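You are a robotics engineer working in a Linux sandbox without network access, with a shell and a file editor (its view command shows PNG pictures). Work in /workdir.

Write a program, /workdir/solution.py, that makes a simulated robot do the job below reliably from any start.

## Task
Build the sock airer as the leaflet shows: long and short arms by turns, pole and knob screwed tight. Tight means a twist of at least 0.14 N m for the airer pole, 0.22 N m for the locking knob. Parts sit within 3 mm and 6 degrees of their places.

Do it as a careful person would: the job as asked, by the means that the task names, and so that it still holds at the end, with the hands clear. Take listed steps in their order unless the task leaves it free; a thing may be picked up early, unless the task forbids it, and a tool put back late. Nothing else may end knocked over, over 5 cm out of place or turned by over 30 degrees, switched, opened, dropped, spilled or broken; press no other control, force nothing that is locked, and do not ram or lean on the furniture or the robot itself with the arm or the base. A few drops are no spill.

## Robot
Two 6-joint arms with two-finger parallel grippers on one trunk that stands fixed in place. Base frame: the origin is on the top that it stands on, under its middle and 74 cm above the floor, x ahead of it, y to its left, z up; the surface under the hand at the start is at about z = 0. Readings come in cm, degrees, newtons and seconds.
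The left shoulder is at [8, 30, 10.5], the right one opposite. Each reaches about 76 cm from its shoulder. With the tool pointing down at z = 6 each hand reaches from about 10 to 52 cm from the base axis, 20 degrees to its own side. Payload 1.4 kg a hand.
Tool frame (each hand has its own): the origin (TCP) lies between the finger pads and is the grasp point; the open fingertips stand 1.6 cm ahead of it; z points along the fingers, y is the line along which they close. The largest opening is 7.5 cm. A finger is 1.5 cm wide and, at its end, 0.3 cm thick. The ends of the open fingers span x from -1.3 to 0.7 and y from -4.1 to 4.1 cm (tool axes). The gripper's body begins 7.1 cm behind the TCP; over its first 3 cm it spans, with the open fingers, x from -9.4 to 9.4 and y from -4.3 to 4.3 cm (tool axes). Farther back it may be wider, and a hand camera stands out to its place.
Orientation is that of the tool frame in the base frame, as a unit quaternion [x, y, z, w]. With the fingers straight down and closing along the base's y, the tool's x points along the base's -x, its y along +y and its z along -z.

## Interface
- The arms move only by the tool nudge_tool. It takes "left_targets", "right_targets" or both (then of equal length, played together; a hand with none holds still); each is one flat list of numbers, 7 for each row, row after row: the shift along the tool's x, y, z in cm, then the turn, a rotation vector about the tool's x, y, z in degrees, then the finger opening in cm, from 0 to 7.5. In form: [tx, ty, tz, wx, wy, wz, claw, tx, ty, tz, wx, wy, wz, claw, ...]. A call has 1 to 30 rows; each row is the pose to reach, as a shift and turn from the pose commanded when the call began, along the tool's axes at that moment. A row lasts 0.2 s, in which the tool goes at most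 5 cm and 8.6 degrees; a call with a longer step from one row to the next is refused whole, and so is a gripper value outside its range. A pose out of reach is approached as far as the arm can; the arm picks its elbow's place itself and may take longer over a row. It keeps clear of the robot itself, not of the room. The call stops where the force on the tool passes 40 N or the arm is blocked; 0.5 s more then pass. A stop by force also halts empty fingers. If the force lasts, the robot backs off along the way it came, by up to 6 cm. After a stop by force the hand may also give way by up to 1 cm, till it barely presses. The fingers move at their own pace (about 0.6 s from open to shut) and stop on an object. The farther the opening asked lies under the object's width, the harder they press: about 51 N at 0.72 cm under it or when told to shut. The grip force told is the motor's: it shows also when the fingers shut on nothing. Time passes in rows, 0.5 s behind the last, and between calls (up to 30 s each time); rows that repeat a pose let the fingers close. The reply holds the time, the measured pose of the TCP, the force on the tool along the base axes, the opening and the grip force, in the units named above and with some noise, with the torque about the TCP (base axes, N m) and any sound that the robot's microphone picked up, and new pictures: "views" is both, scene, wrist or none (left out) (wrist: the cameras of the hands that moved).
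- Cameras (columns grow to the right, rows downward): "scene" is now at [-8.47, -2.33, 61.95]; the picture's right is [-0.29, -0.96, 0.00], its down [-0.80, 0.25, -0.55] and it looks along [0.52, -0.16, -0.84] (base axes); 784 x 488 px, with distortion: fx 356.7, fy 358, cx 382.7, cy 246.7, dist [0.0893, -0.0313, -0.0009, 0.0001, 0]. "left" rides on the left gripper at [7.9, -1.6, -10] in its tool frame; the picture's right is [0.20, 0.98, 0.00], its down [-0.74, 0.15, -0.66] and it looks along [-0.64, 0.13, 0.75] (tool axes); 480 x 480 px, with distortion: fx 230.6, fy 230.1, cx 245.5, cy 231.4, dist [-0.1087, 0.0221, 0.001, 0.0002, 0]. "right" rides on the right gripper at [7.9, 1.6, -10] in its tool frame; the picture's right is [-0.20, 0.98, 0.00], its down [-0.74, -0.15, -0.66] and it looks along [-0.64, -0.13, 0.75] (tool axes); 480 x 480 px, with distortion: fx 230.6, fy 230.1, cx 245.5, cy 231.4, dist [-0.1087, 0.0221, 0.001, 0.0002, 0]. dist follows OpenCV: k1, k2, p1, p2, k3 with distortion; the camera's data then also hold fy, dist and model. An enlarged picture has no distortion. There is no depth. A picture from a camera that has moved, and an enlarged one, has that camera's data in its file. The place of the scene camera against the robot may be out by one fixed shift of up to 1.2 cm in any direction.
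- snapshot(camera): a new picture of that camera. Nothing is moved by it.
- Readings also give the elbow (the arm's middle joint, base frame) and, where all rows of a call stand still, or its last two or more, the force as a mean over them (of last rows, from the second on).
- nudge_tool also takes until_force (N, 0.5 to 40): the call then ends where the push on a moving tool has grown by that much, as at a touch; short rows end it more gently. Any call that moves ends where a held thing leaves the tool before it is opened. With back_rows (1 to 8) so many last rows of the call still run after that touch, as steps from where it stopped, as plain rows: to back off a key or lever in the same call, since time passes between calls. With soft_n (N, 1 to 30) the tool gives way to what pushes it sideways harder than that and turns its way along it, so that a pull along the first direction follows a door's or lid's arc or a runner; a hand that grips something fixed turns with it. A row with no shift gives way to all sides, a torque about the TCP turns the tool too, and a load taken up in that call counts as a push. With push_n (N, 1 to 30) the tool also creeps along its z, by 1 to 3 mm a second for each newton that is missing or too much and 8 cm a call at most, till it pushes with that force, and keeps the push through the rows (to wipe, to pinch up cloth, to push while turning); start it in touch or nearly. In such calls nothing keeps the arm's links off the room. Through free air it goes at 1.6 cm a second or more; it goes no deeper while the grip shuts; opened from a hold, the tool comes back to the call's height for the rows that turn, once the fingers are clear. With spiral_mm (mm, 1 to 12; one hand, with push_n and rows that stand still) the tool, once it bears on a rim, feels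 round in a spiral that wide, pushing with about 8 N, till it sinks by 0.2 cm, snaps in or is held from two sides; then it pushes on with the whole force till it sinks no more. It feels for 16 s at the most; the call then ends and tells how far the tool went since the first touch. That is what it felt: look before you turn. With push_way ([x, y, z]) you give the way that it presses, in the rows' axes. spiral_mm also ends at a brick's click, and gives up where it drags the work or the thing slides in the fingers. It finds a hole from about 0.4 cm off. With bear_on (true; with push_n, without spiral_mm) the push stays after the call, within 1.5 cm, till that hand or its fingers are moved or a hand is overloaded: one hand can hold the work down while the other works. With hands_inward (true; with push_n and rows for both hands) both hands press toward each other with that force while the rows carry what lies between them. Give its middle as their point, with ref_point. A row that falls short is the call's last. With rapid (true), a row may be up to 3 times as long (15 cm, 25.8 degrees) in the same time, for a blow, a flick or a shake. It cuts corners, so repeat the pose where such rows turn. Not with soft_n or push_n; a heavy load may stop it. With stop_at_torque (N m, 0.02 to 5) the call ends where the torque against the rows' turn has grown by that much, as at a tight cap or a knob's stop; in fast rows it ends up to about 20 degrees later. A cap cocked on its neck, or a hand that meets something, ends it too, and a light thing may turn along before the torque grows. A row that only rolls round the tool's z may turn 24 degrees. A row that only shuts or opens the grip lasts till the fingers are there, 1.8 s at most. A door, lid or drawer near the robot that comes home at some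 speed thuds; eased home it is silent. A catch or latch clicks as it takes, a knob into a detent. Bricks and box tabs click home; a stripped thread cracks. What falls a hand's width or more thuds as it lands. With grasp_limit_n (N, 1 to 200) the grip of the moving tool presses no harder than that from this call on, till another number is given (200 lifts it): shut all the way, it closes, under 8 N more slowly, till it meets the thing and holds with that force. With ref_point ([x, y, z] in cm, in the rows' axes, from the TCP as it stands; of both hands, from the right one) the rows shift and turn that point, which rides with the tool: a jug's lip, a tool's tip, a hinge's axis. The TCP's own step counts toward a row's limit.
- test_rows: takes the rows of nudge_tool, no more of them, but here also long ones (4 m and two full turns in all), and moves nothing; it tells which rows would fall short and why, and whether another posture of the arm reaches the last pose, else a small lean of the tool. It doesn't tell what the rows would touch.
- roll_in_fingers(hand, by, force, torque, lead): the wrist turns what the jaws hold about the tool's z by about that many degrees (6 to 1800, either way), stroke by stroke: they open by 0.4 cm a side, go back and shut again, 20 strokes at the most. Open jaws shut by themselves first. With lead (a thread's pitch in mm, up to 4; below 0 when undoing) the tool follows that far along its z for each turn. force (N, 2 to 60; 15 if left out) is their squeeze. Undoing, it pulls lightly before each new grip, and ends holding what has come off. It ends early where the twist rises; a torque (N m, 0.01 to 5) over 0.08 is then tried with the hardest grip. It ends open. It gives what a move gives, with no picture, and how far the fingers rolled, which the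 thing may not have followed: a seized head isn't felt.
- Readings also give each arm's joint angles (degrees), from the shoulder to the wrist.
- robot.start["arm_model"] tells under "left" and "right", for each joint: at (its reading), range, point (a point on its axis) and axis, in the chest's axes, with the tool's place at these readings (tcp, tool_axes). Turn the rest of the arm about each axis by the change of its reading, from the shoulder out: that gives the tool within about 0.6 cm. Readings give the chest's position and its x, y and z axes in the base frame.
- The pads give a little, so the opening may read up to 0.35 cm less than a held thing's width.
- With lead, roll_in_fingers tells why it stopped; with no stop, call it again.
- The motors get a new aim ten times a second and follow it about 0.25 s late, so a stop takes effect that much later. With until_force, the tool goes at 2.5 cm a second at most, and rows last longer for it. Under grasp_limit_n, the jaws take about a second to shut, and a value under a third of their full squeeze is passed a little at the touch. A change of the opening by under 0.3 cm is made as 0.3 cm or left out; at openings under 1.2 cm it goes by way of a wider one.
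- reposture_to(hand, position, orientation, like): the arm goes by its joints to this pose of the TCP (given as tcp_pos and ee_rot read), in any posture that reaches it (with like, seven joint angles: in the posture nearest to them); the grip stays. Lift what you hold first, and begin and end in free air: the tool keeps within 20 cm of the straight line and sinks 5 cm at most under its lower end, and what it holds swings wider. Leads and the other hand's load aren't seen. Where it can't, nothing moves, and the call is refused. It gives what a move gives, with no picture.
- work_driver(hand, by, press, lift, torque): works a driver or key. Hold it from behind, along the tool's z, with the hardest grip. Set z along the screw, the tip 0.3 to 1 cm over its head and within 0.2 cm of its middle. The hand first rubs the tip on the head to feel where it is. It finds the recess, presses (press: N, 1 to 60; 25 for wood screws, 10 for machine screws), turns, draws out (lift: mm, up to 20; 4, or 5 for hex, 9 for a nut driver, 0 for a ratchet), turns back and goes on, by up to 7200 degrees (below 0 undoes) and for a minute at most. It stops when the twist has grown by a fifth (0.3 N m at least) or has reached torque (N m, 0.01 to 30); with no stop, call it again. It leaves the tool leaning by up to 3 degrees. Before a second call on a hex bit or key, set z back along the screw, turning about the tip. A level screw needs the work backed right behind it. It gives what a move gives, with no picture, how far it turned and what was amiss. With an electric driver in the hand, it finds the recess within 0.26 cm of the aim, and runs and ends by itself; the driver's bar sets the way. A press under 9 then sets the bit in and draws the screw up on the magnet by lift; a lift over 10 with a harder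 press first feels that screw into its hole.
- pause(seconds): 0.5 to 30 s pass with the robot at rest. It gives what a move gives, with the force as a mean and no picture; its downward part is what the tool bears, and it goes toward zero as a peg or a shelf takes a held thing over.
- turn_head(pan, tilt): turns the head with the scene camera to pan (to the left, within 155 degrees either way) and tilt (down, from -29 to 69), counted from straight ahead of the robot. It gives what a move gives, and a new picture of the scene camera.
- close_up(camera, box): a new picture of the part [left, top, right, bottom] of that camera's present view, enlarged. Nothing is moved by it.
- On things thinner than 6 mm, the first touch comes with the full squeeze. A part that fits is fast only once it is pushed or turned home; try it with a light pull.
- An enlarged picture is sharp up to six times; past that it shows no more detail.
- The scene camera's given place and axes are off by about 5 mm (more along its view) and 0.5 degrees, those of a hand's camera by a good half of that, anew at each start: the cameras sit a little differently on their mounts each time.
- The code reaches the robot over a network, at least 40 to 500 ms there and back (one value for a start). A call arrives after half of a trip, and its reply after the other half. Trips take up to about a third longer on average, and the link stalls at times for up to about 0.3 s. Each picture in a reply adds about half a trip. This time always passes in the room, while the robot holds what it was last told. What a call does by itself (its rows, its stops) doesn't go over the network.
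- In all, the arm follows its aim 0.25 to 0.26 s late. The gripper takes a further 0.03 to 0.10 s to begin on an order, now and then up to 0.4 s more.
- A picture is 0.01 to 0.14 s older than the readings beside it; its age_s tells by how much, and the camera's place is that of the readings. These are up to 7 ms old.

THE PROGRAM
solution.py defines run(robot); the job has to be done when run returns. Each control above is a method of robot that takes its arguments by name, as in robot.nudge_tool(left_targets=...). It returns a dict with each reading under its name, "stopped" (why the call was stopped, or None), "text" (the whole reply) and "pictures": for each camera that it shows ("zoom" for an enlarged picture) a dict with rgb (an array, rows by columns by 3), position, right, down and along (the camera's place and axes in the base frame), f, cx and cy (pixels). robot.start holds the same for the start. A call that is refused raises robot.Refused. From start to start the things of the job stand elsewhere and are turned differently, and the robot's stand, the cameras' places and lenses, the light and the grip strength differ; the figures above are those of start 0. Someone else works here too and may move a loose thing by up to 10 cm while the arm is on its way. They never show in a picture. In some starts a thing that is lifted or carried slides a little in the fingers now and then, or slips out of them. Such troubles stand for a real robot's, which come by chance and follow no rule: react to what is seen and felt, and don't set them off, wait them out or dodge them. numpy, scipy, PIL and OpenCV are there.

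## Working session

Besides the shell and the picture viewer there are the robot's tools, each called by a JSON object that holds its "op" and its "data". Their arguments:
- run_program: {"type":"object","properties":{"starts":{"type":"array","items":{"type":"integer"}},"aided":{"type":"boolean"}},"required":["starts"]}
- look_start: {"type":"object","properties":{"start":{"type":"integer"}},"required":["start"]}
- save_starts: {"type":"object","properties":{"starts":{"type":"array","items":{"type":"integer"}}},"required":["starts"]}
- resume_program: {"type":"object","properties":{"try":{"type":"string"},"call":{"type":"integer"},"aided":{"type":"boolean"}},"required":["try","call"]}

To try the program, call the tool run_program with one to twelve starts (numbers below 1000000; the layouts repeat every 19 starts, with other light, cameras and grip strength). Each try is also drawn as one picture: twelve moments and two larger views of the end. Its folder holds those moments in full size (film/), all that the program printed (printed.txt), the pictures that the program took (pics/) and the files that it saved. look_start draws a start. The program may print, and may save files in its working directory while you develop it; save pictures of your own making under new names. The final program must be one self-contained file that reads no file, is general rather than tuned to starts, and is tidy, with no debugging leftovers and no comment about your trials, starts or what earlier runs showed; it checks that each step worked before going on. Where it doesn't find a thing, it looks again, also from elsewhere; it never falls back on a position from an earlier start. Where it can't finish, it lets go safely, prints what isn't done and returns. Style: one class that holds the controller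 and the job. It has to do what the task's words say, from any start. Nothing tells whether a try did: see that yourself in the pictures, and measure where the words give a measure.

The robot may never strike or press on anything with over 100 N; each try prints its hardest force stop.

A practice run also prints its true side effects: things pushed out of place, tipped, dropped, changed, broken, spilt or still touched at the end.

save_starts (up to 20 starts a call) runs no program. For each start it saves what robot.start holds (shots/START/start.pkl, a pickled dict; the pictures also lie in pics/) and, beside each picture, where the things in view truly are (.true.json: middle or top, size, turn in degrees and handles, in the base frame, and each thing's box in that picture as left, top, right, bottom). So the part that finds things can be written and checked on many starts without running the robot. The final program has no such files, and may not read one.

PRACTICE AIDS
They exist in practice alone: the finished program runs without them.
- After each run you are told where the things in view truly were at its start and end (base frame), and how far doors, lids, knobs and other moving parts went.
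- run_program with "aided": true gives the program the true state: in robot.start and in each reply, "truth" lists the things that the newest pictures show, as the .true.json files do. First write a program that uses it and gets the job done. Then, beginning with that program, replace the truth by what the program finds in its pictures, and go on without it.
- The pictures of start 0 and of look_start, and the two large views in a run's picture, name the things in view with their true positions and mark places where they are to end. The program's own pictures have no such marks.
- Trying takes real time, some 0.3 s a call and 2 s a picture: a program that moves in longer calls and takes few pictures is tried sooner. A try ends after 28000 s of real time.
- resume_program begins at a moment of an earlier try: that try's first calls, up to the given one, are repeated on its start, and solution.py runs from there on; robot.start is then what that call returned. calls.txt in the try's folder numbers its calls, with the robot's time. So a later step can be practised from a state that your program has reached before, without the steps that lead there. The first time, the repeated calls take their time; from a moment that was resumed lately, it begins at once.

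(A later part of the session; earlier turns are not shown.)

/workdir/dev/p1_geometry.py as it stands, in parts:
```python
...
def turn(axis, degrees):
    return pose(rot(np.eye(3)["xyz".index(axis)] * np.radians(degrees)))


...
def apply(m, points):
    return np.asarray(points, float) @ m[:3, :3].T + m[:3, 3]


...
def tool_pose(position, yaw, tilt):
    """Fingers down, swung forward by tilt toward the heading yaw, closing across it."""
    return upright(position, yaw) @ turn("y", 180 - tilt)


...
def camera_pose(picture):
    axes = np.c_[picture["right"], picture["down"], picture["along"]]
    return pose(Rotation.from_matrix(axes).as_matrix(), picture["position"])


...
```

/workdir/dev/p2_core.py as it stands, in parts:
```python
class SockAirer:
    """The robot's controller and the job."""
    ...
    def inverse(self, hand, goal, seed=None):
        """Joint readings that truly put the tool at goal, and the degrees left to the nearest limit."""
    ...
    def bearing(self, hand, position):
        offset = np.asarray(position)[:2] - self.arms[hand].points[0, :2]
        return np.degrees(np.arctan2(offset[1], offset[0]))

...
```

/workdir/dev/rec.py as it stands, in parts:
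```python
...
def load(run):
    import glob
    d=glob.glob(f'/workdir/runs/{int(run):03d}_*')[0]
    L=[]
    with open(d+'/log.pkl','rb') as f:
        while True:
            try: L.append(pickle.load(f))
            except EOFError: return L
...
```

View /workdir/pics/m.png

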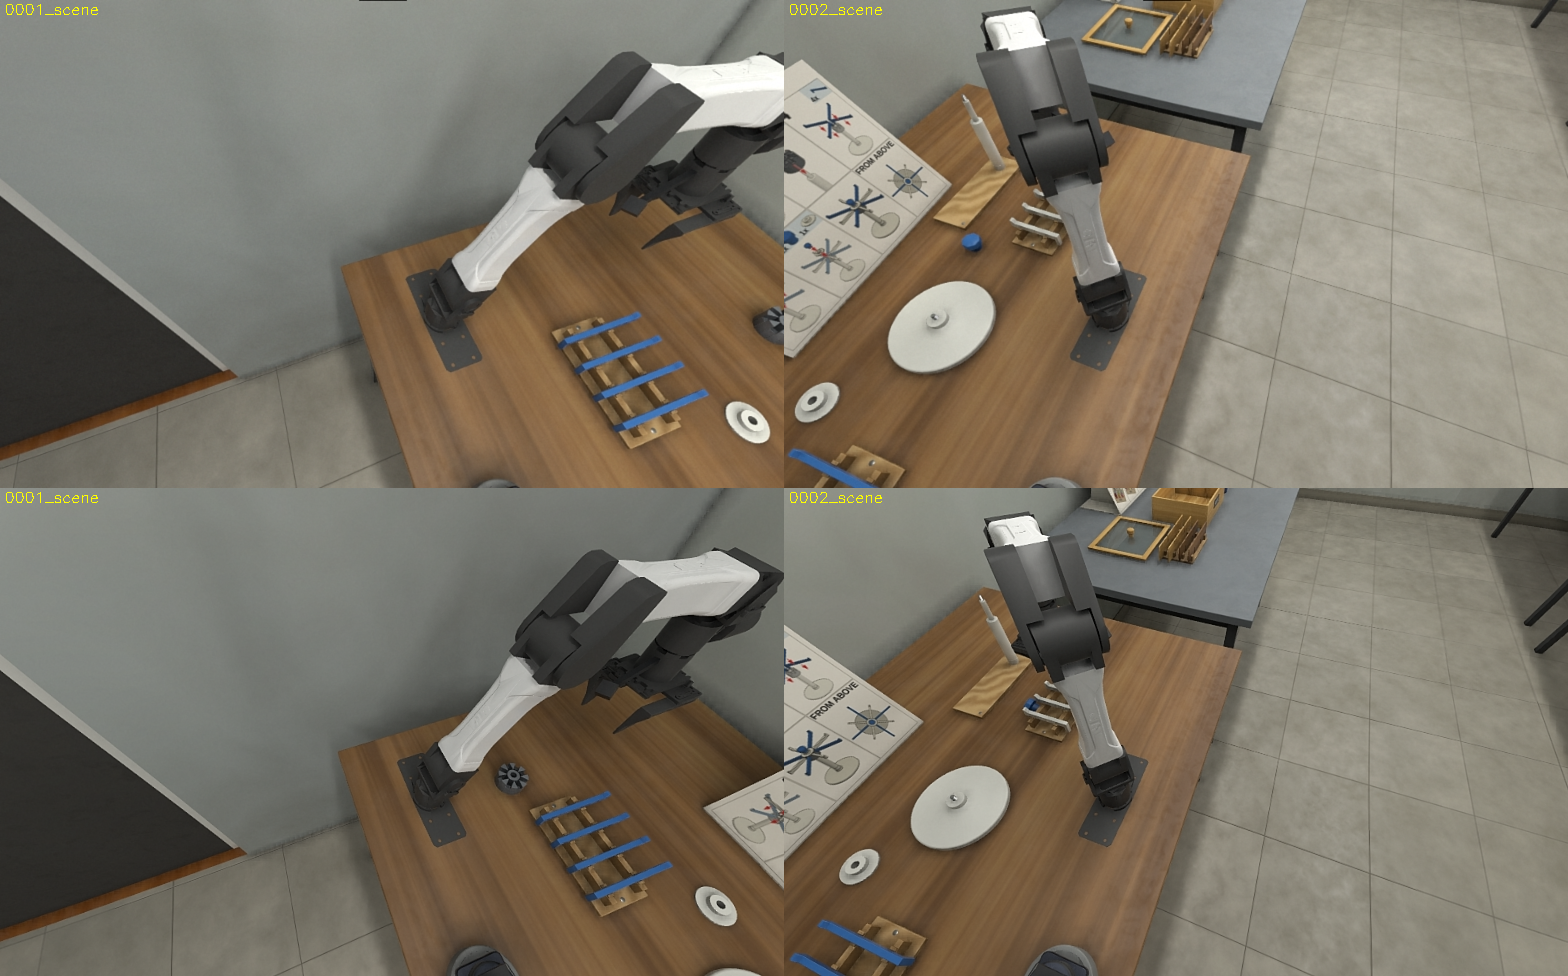

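```bash
cd /workdir
cat > /tmp/a.py <<'EOF'
import sys,pickle,json,glob; sys.path.insert(0,'/workdir/dev')
from dbg import *
for k in range(19):
    T=json.load(open(glob.glob(f'/workdir/shots/{k}/pics/*scene.true.json')[0]))
    for t in T['things']:
        if t['name']=='leaflet': print(k,t)
st=pickle.load(open('/workdir/shots/15/start.pkl','rb'))
p=st['pictures']['scene']; im=cv2.resize(p['rgb'][:,:,::-1],None,fx=2,fy=2,interpolation=cv2.INTER_CUBIC); cv2.imwrite('pics/m.png',im)
EOF
python3 /tmp/a.py
```

```text
1 {'name': 'leaflet', 'centre': [63.4, -27.7, 13.3], 'size': [42.0, 19.3, 26.5], 'yaw': -85.0, 'tilt': 0, 'foot_top_z': [0.0, 26.5], 'box': [349, 3, 524, 169]}
5 {'name': 'leaflet', 'centre': [53.4, -18.0, 13.3], 'size': [42.0, 19.3, 26.5], 'yaw': -92.0, 'tilt': 0, 'foot_top_z': [0.0, 26.5], 'box': [130, -6, 423, 186]}
9 {'name': 'leaflet', 'centre': [58.7, -14.7, 13.3], 'size': [42.0, 19.3, 26.5], 'yaw': -87.0, 'tilt': 0, 'foot_top_z': [0.0, 26.5], 'box': [82, 22, 356, 243]}
12 {'name': 'leaflet', 'centre': [53.6, -20.2, 13.3], 'size': [42.0, 19.3, 26.5], 'yaw': -98.0, 'tilt': 0, 'foot_top_z': [0.0, 26.5], 'box': [259, 27, 484, 201]}
15 {'name': 'leaflet', 'centre': [58.2, -17.0, 13.3], 'size': [42.0, 19.3, 26.5], 'yaw': -88.0, 'tilt': 0, 'foot_top_z': [0.0, 26.5], 'box': [131, -7, 411, 178]}
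16 {'name': 'leaflet', 'centre': [63.3, -29.0, 13.3], 'size': [42.0, 19.3, 26.5], 'yaw': -91.0, 'tilt': 0, 'foot_top_z': [0.0, 26.5], 'box': [305, 81, 470, 218]}
17 {'name': 'leaflet', 'centre': [63.6, -20.9, 13.3], 'size': [42.0, 19.3, 26.5], 'yaw': -90.0, 'tilt': 0, 'foot_top_z': [0.0, 26.5], 'box': [154, -4, 404, 165]}
```

View /workdir/pics/m.png

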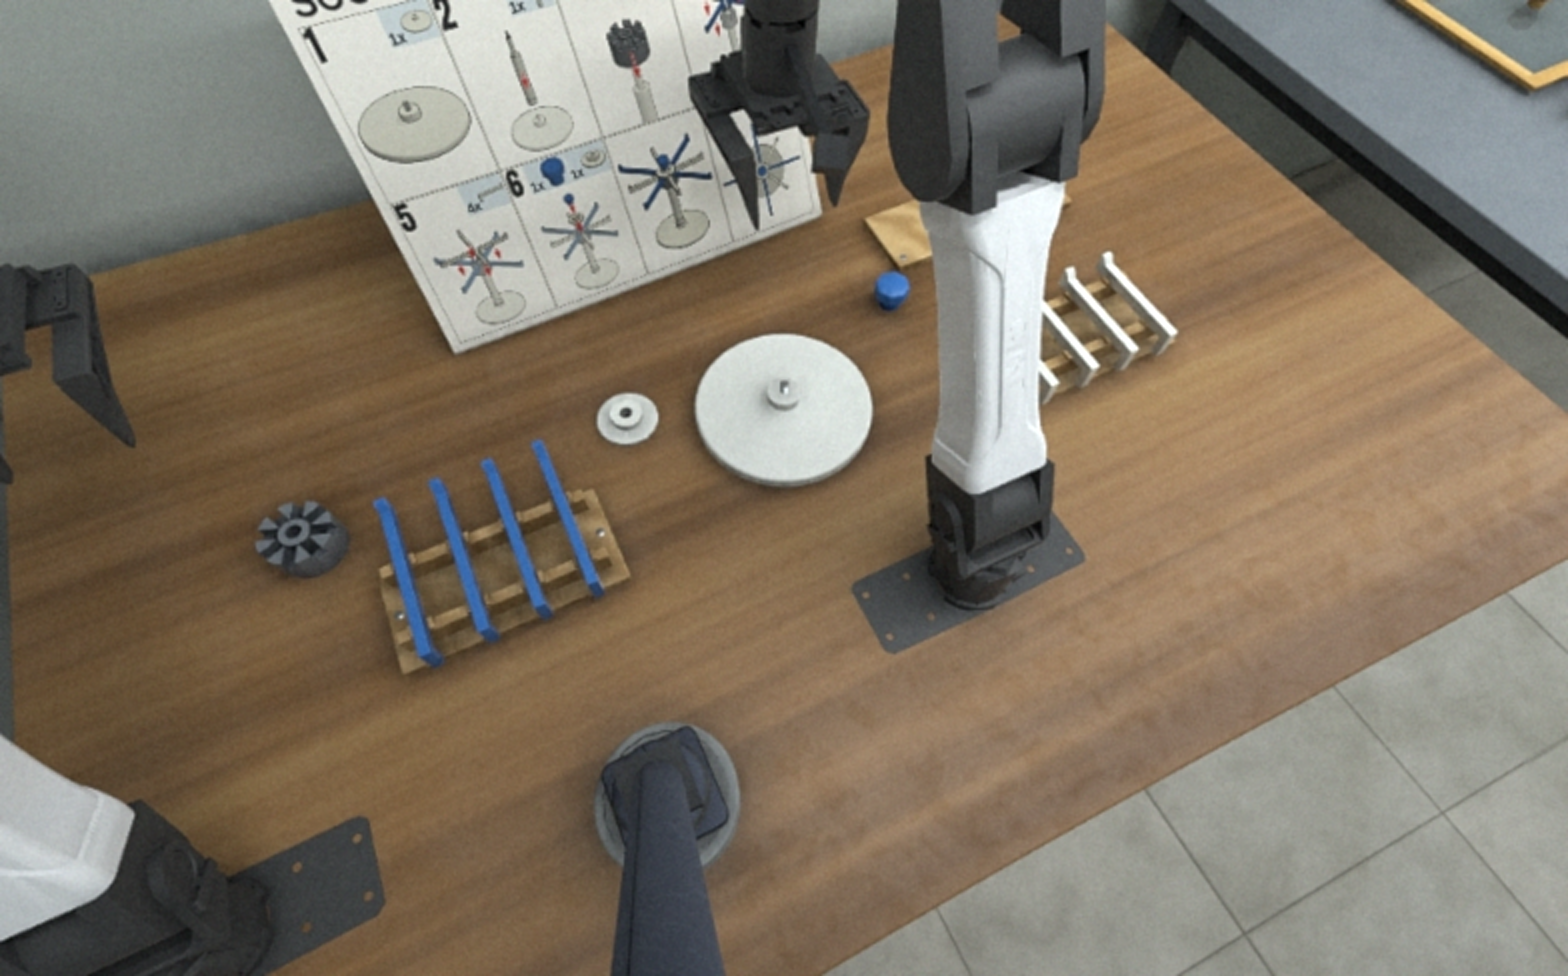

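```bash
cd /workdir; cat > /tmp/a.py <<'EOF'
import sys,pickle; sys.path.insert(0,'/workdir/dev')
from dbg import *
def ray(p,uv):
    K=np.array([[p['f'],0,p['cx']],[0,p['fy'],p['cy']],[0,0,1]])
    xy=cv2.undistortPoints(np.array([uv],float),K,np.array(p['dist']))[0,0]
    T=camera_pose(p); return T[:3,3],T[:3,:3]@np.r_[xy,1]
def back(p,uv,z):
    o,d=ray(p,uv); return (o+d*(z-o[2])/d[2]).round(1)
p=pickle.load(open('/workdir/shots/15/start.pkl','rb'))['pictures']['scene']
h=lambda u,v,z: back(p,(u/2-.25,v/2-.25),z)
print('foot',h(785,408,1.2))
print('post',h(667,795,0.5),h(595,795,.5),h(665,795,4),[h(668,975,z) for z in (20,25,30,35)])
print('leaflet',h(455,351,0.3),h(821,214,.3))
print('rack plate',h(403,672,1),h(630,577,1),h(594,490,1),h(378,568,1))
print('bars',h(400,637,3),h(612,553,3),h(385,568,3),h(578,494,3))
print('roots',h(428,655,4.2),h(593,585,4.2),'tips',h(380,500,4.9))
print('short roots',h(1172,330,4.2),h(1133,345,4.2),'bars',h(1146,322,3),h(1105,280,3))
print('board',h(865,217,1),h(898,267,1))
print('base plate',h(852,588,.5),h(893,652,.5),h(1085,557,.5))
p=pickle.load(open('/workdir/shots/16/start.pkl','rb'))['pictures']['scene']
cv2.imwrite('pics/m.png',cv2.resize(p['rgb'][40:340,250:650,::-1],None,fx=4,fy=4,interpolation=cv2.INTER_CUBIC))
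EOF
python3 /tmp/a.py
```

```text
foot [ 27.4 -23.1   1.2]
post [0.4 0.3 0.5] [2.7 5.1 0.5] [-0.1  0.2  4. ] [array([-9.8,  1.9, 20. ]), array([-9.7,  1.3, 25. ]), array([-9.7,  0.7, 30. ]), array([-9.7,  0.1, 35. ])]
leaflet [48.6  3.6  0.3] [ 49.9 -38.9   0.3]
rack plate [18.  15.6  1. ] [17.7 -3.3  1. ] [27.  -3.4  1. ] [27.8 15.4  1. ]
bars [19.9 14.5  3. ] [19.5 -2.7  3. ] [26.3 14.3  3. ] [26.1 -2.   3. ]
roots [17.  12.6  4.2] [16.9 -0.4  4.2] tips [31.4 12.8  4.9]
short roots [ 17.3 -59.    4.2] [ 17.5 -54.7   4.2] bars [ 19.8 -58.7   3. ] [ 26.  -58.6   3. ]
board [ 46.6 -42.6   1. ] [ 38.6 -42.2   1. ]
base plate [  8.6 -20.1   0.5] [  2.3 -20.5   0.5] [  2.5 -39.7   0.5]
```

View /workdir/pics/m.png

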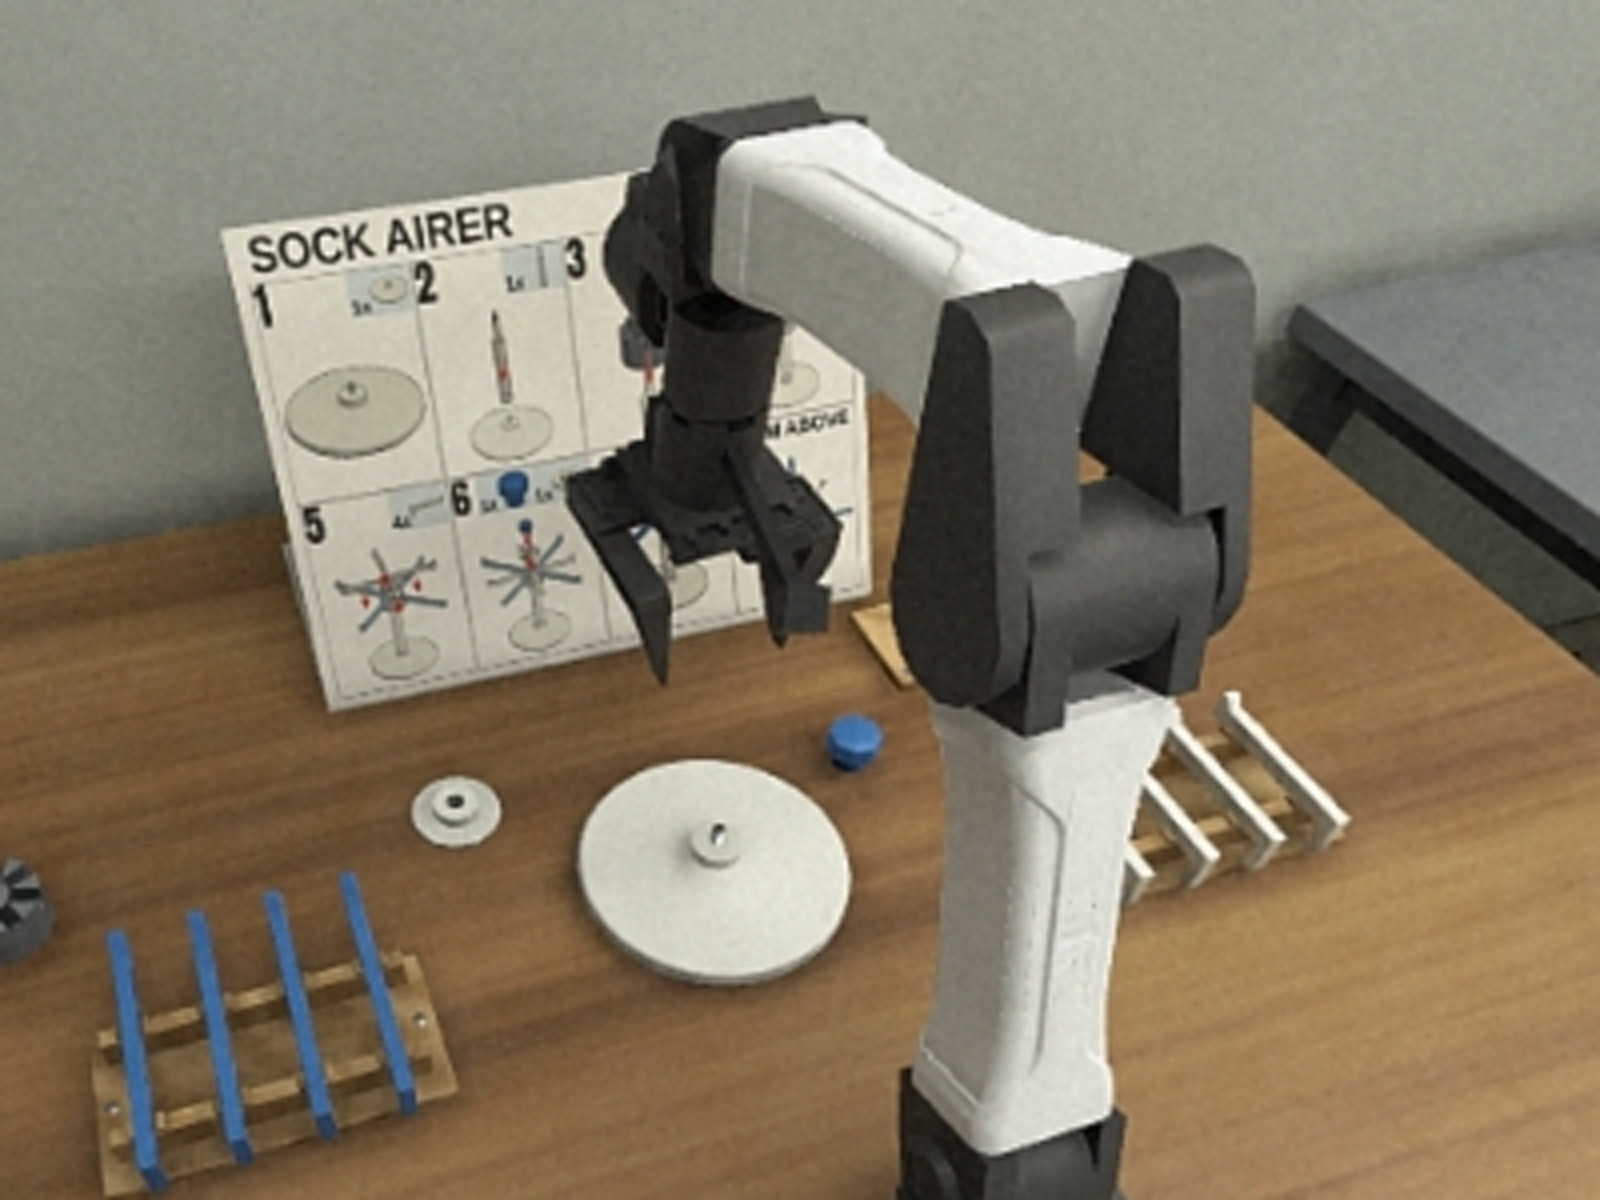

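```bash
cd /workdir; cat >> /tmp/a.py <<'EOF'
g=lambda u,v,z: back(p,(250+u/4-.4,40+v/4-.4),z)
print(g(331,711,.2),g(872,597,.2),g(222,228,26.5),g(640,172,26.5),g(284,546,.3),g(714,868,1.2))
EOF
python3 /tmp/a.py | tail -1
```

```text
[54.1 -8.6  0.2] [ 52.5 -50.7   0.2] [69.3 -9.1 26.5] [ 68.1 -35.8  26.5] [72.9 -9.2  0.3] [ 32.  -28.3   1.2]
```

```bash
cd /workdir; cat > /tmp/a.py <<'EOF'
import sys,pickle; sys.path.insert(0,'/workdir/dev')
from dbg import *
st=pickle.load(open('/workdir/shots/0/start.pkl','rb'))
class R: start=st
s=SockAirer(R)
for f in ((33,-18),(28,-23),(33,-28)):
    az=s.bearing('right',f); print(f)
    for rho,z,tilt in [(5.6,19.7,30),(5.6,22.5,30),(5.6,23.2,30),(5.6,26,30),(5.6,22.5,35),(5.6,23.2,35),(5.6,26,35),(5.6,23.2,40),(5.6,26,40),(0,24,30),(0,25.3,30),(0,27,30),(0,24,40),(0,25.3,40),(0,27,40),(0,25.3,45),(0,16,35)]:
        out=[]
        for y in (0,15,30,45,60,75,90):
            g=tool_pose(np.r_[f,z]+apply(turn('z',az+y),[rho,0,0]),az+y,tilt)
            q,room=s.inverse('right',g); out.append(f'{room:4.0f}({q[1]:3.0f})')
        print('  ',rho,z,tilt,*out)
EOF
python3 /tmp/a.py
```

```text
(33, -18)
   5.6 19.7 30   28(  1)   28(  1)   25(  1)   20(  2)   14(  3)    6(  5)   -3(  7)
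   5.6 22.5 30   22(  3)   21(  3)   18(  3)   13(  4)    7(  6)   -1(  7)  -10(  9)
   5.6 23.2 30   20(  3)   19(  3)   16(  4)   12(  5)    5(  6)   -3(  8)  -12( 10)
   5.6 26 30   13(  6)   12(  6)    9(  7)    4(  8)   -3( 10)  -11( 12)  -20( 14)
   5.6 22.5 35   29( -2)   28( -2)   24( -1)   19(  1)   10(  3)    0(  6)  -11(  9)
   5.6 23.2 35   27( -2)   26( -1)   23( -0)   17(  1)    9(  3)   -1(  6)  -13( 10)
   5.6 26 35   20(  1)   19(  1)   16(  2)   10(  4)    1(  7)   -9( 10)  -21( 14)
   5.6 23.2 40   34( -6)   33( -6)   29( -5)   22( -2)   12(  1)   -0(  5)  -14( 10)
   5.6 26 40   27( -4)   26( -4)   22( -2)   15(  0)    5(  4)   -8(  8)  -21( 14)
   0 24 30   18( -8)   16( -7)   13( -5)    6( -2)   -2(  3)  -11(  8)  -21( 14)
   0 25.3 30   14( -7)   13( -6)    9( -4)    3( -0)   -5(  4)  -15( 10)  -25( 16)
   0 27 30   10( -5)    9( -4)    5( -2)   -1(  2)  -10(  7)  -20( 13)  -31( 19)
   0 24 40   30(-17)   28(-16)   23(-13)   14( -8)    2( -1)  -12(  7)  -25( 16)
   0 25.3 40   27(-16)   25(-15)   20(-12)   11( -6)   -1(  1)  -15(  9)  -29( 17)
   0 27 40   23(-15)   21(-13)   16(-10)    7( -5)   -6(  3)  -20( 11)  -35( 21)
   0 25.3 45   33(-21)   31(-20)   25(-16)   15( -9)    0( -1)  -16(  9)  -32( 19)
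   0 16 35   41(-17)   40(-16)   36(-13)   28( -9)   19( -4)    8(  3)   -3(  9)
(28, -23)
   5.6 19.7 30   27(-13)   26(-13)   23(-12)   19(-12)   13(-10)    6( -9)   -3( -7)
   5.6 22.5 30   21(-11)   20(-11)   17(-10)   13(-10)    7( -8)   -1( -7)   -9( -5)
   5.6 23.2 30   19(-10)   18(-10)   16(-10)   11( -9)    5( -8)   -3( -6)  -11( -5)
   5.6 26 30   13( -8)   12( -8)    9( -7)    5( -6)   -2( -5)   -9( -3)  -18( -1)
   5.6 22.5 35   26(-16)   25(-15)   22(-15)   17(-13)    9(-11)   -0( -8)  -10( -5)
   5.6 23.2 35   25(-15)   24(-15)   21(-14)   15(-12)    8(-10)   -2( -7)  -12( -4)
   5.6 26 35   19(-13)   18(-12)   14(-11)    9(-10)    1( -7)   -8( -5)  -19( -1)
   5.6 23.2 40   31(-20)   29(-19)   26(-18)   19(-16)   10(-12)   -1( -8)  -13( -4)
   5.6 26 40   25(-17)   23(-17)   20(-15)   13(-13)    4(-10)   -8( -6)  -20( -1)
   0 24 30   14(-21)   13(-20)    9(-18)    3(-15)   -4(-10)  -12( -6)  -21( -1)
   0 25.3 30   11(-19)   10(-19)    6(-17)    0(-13)   -7( -9)  -16( -4)  -24(  1)
   0 27 30    7(-17)    6(-17)    2(-15)   -4(-11)  -11( -7)  -20( -2)  -28(  3)
   0 24 40   24(-30)   22(-29)   17(-25)    8(-20)   -3(-13)  -15( -5)  -25(  2)
   0 25.3 40   21(-29)   19(-27)   14(-24)    5(-18)   -6(-11)  -18( -4)  -29(  3)
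   0 27 40   18(-27)   16(-25)   10(-22)    1(-16)  -10( -9)  -22( -2)  -33(  5)
   0 25.3 45   26(-33)   24(-32)   18(-27)    7(-20)   -6(-12)  -20( -3)  -32(  5)
   0 16 35   35(-31)   34(-30)   29(-27)   23(-23)   14(-17)    5(-10)   -4( -4)
(33, -28)
   5.6 19.7 30   28( -4)   27( -4)   25( -4)   20( -3)   14( -2)    6( -0)   -3(  1)
   5.6 22.5 30   22( -3)   21( -3)   18( -2)   14( -1)    7(  0)   -1(  2)   -9(  3)
   5.6 23.2 30   20( -2)   19( -2)   16( -1)   12( -1)    6(  1)   -2(  2)  -11(  4)
   5.6 26 30   13(  1)   12(  1)    9(  1)    5(  2)   -2(  4)  -10(  6)  -19(  8)
   5.6 22.5 35   28( -7)   27( -7)   24( -6)   18( -5)   10( -3)    1(  0)  -10(  4)
   5.6 23.2 35   27( -7)   26( -7)   22( -6)   17( -4)    9( -2)   -1(  1)  -12(  4)
   5.6 26 35   20( -4)   19( -4)   16( -3)   10( -1)    2(  1)   -8(  4)  -19(  7)
   5.6 23.2 40   33(-12)   32(-11)   28(-10)   21( -8)   12( -4)   -0( -0)  -13(  5)
   5.6 26 40   27( -9)   25( -9)   22( -7)   15( -5)    5( -2)   -7(  3)  -20(  8)
   0 24 30   16(-13)   15(-12)   12(-10)    6( -7)   -2( -2)  -11(  3)  -20(  8)
   0 25.3 30   14(-12)   12(-11)    9( -9)    2( -5)   -6( -1)  -15(  4)  -24(  9)
   0 27 30    9(-10)    8( -9)    4( -7)   -2( -3)  -10(  1)  -19(  7)  -29( 12)
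   0 24 40   28(-22)   26(-21)   21(-18)   12(-12)    1( -5)  -12(  2)  -25( 10)
   0 25.3 40   25(-21)   23(-20)   18(-17)    9(-11)   -3( -4)  -16(  4)  -28( 12)
   0 27 40   21(-19)   20(-18)   14(-15)    5( -9)   -7( -2)  -20(  6)  -33( 14)
   0 25.3 45   31(-26)   29(-24)   23(-20)   12(-14)   -2( -5)  -17(  4)  -31( 13)
   0 16 35   39(-23)   38(-22)   34(-19)   27(-14)   18( -9)    7( -2)   -3(  4)
```

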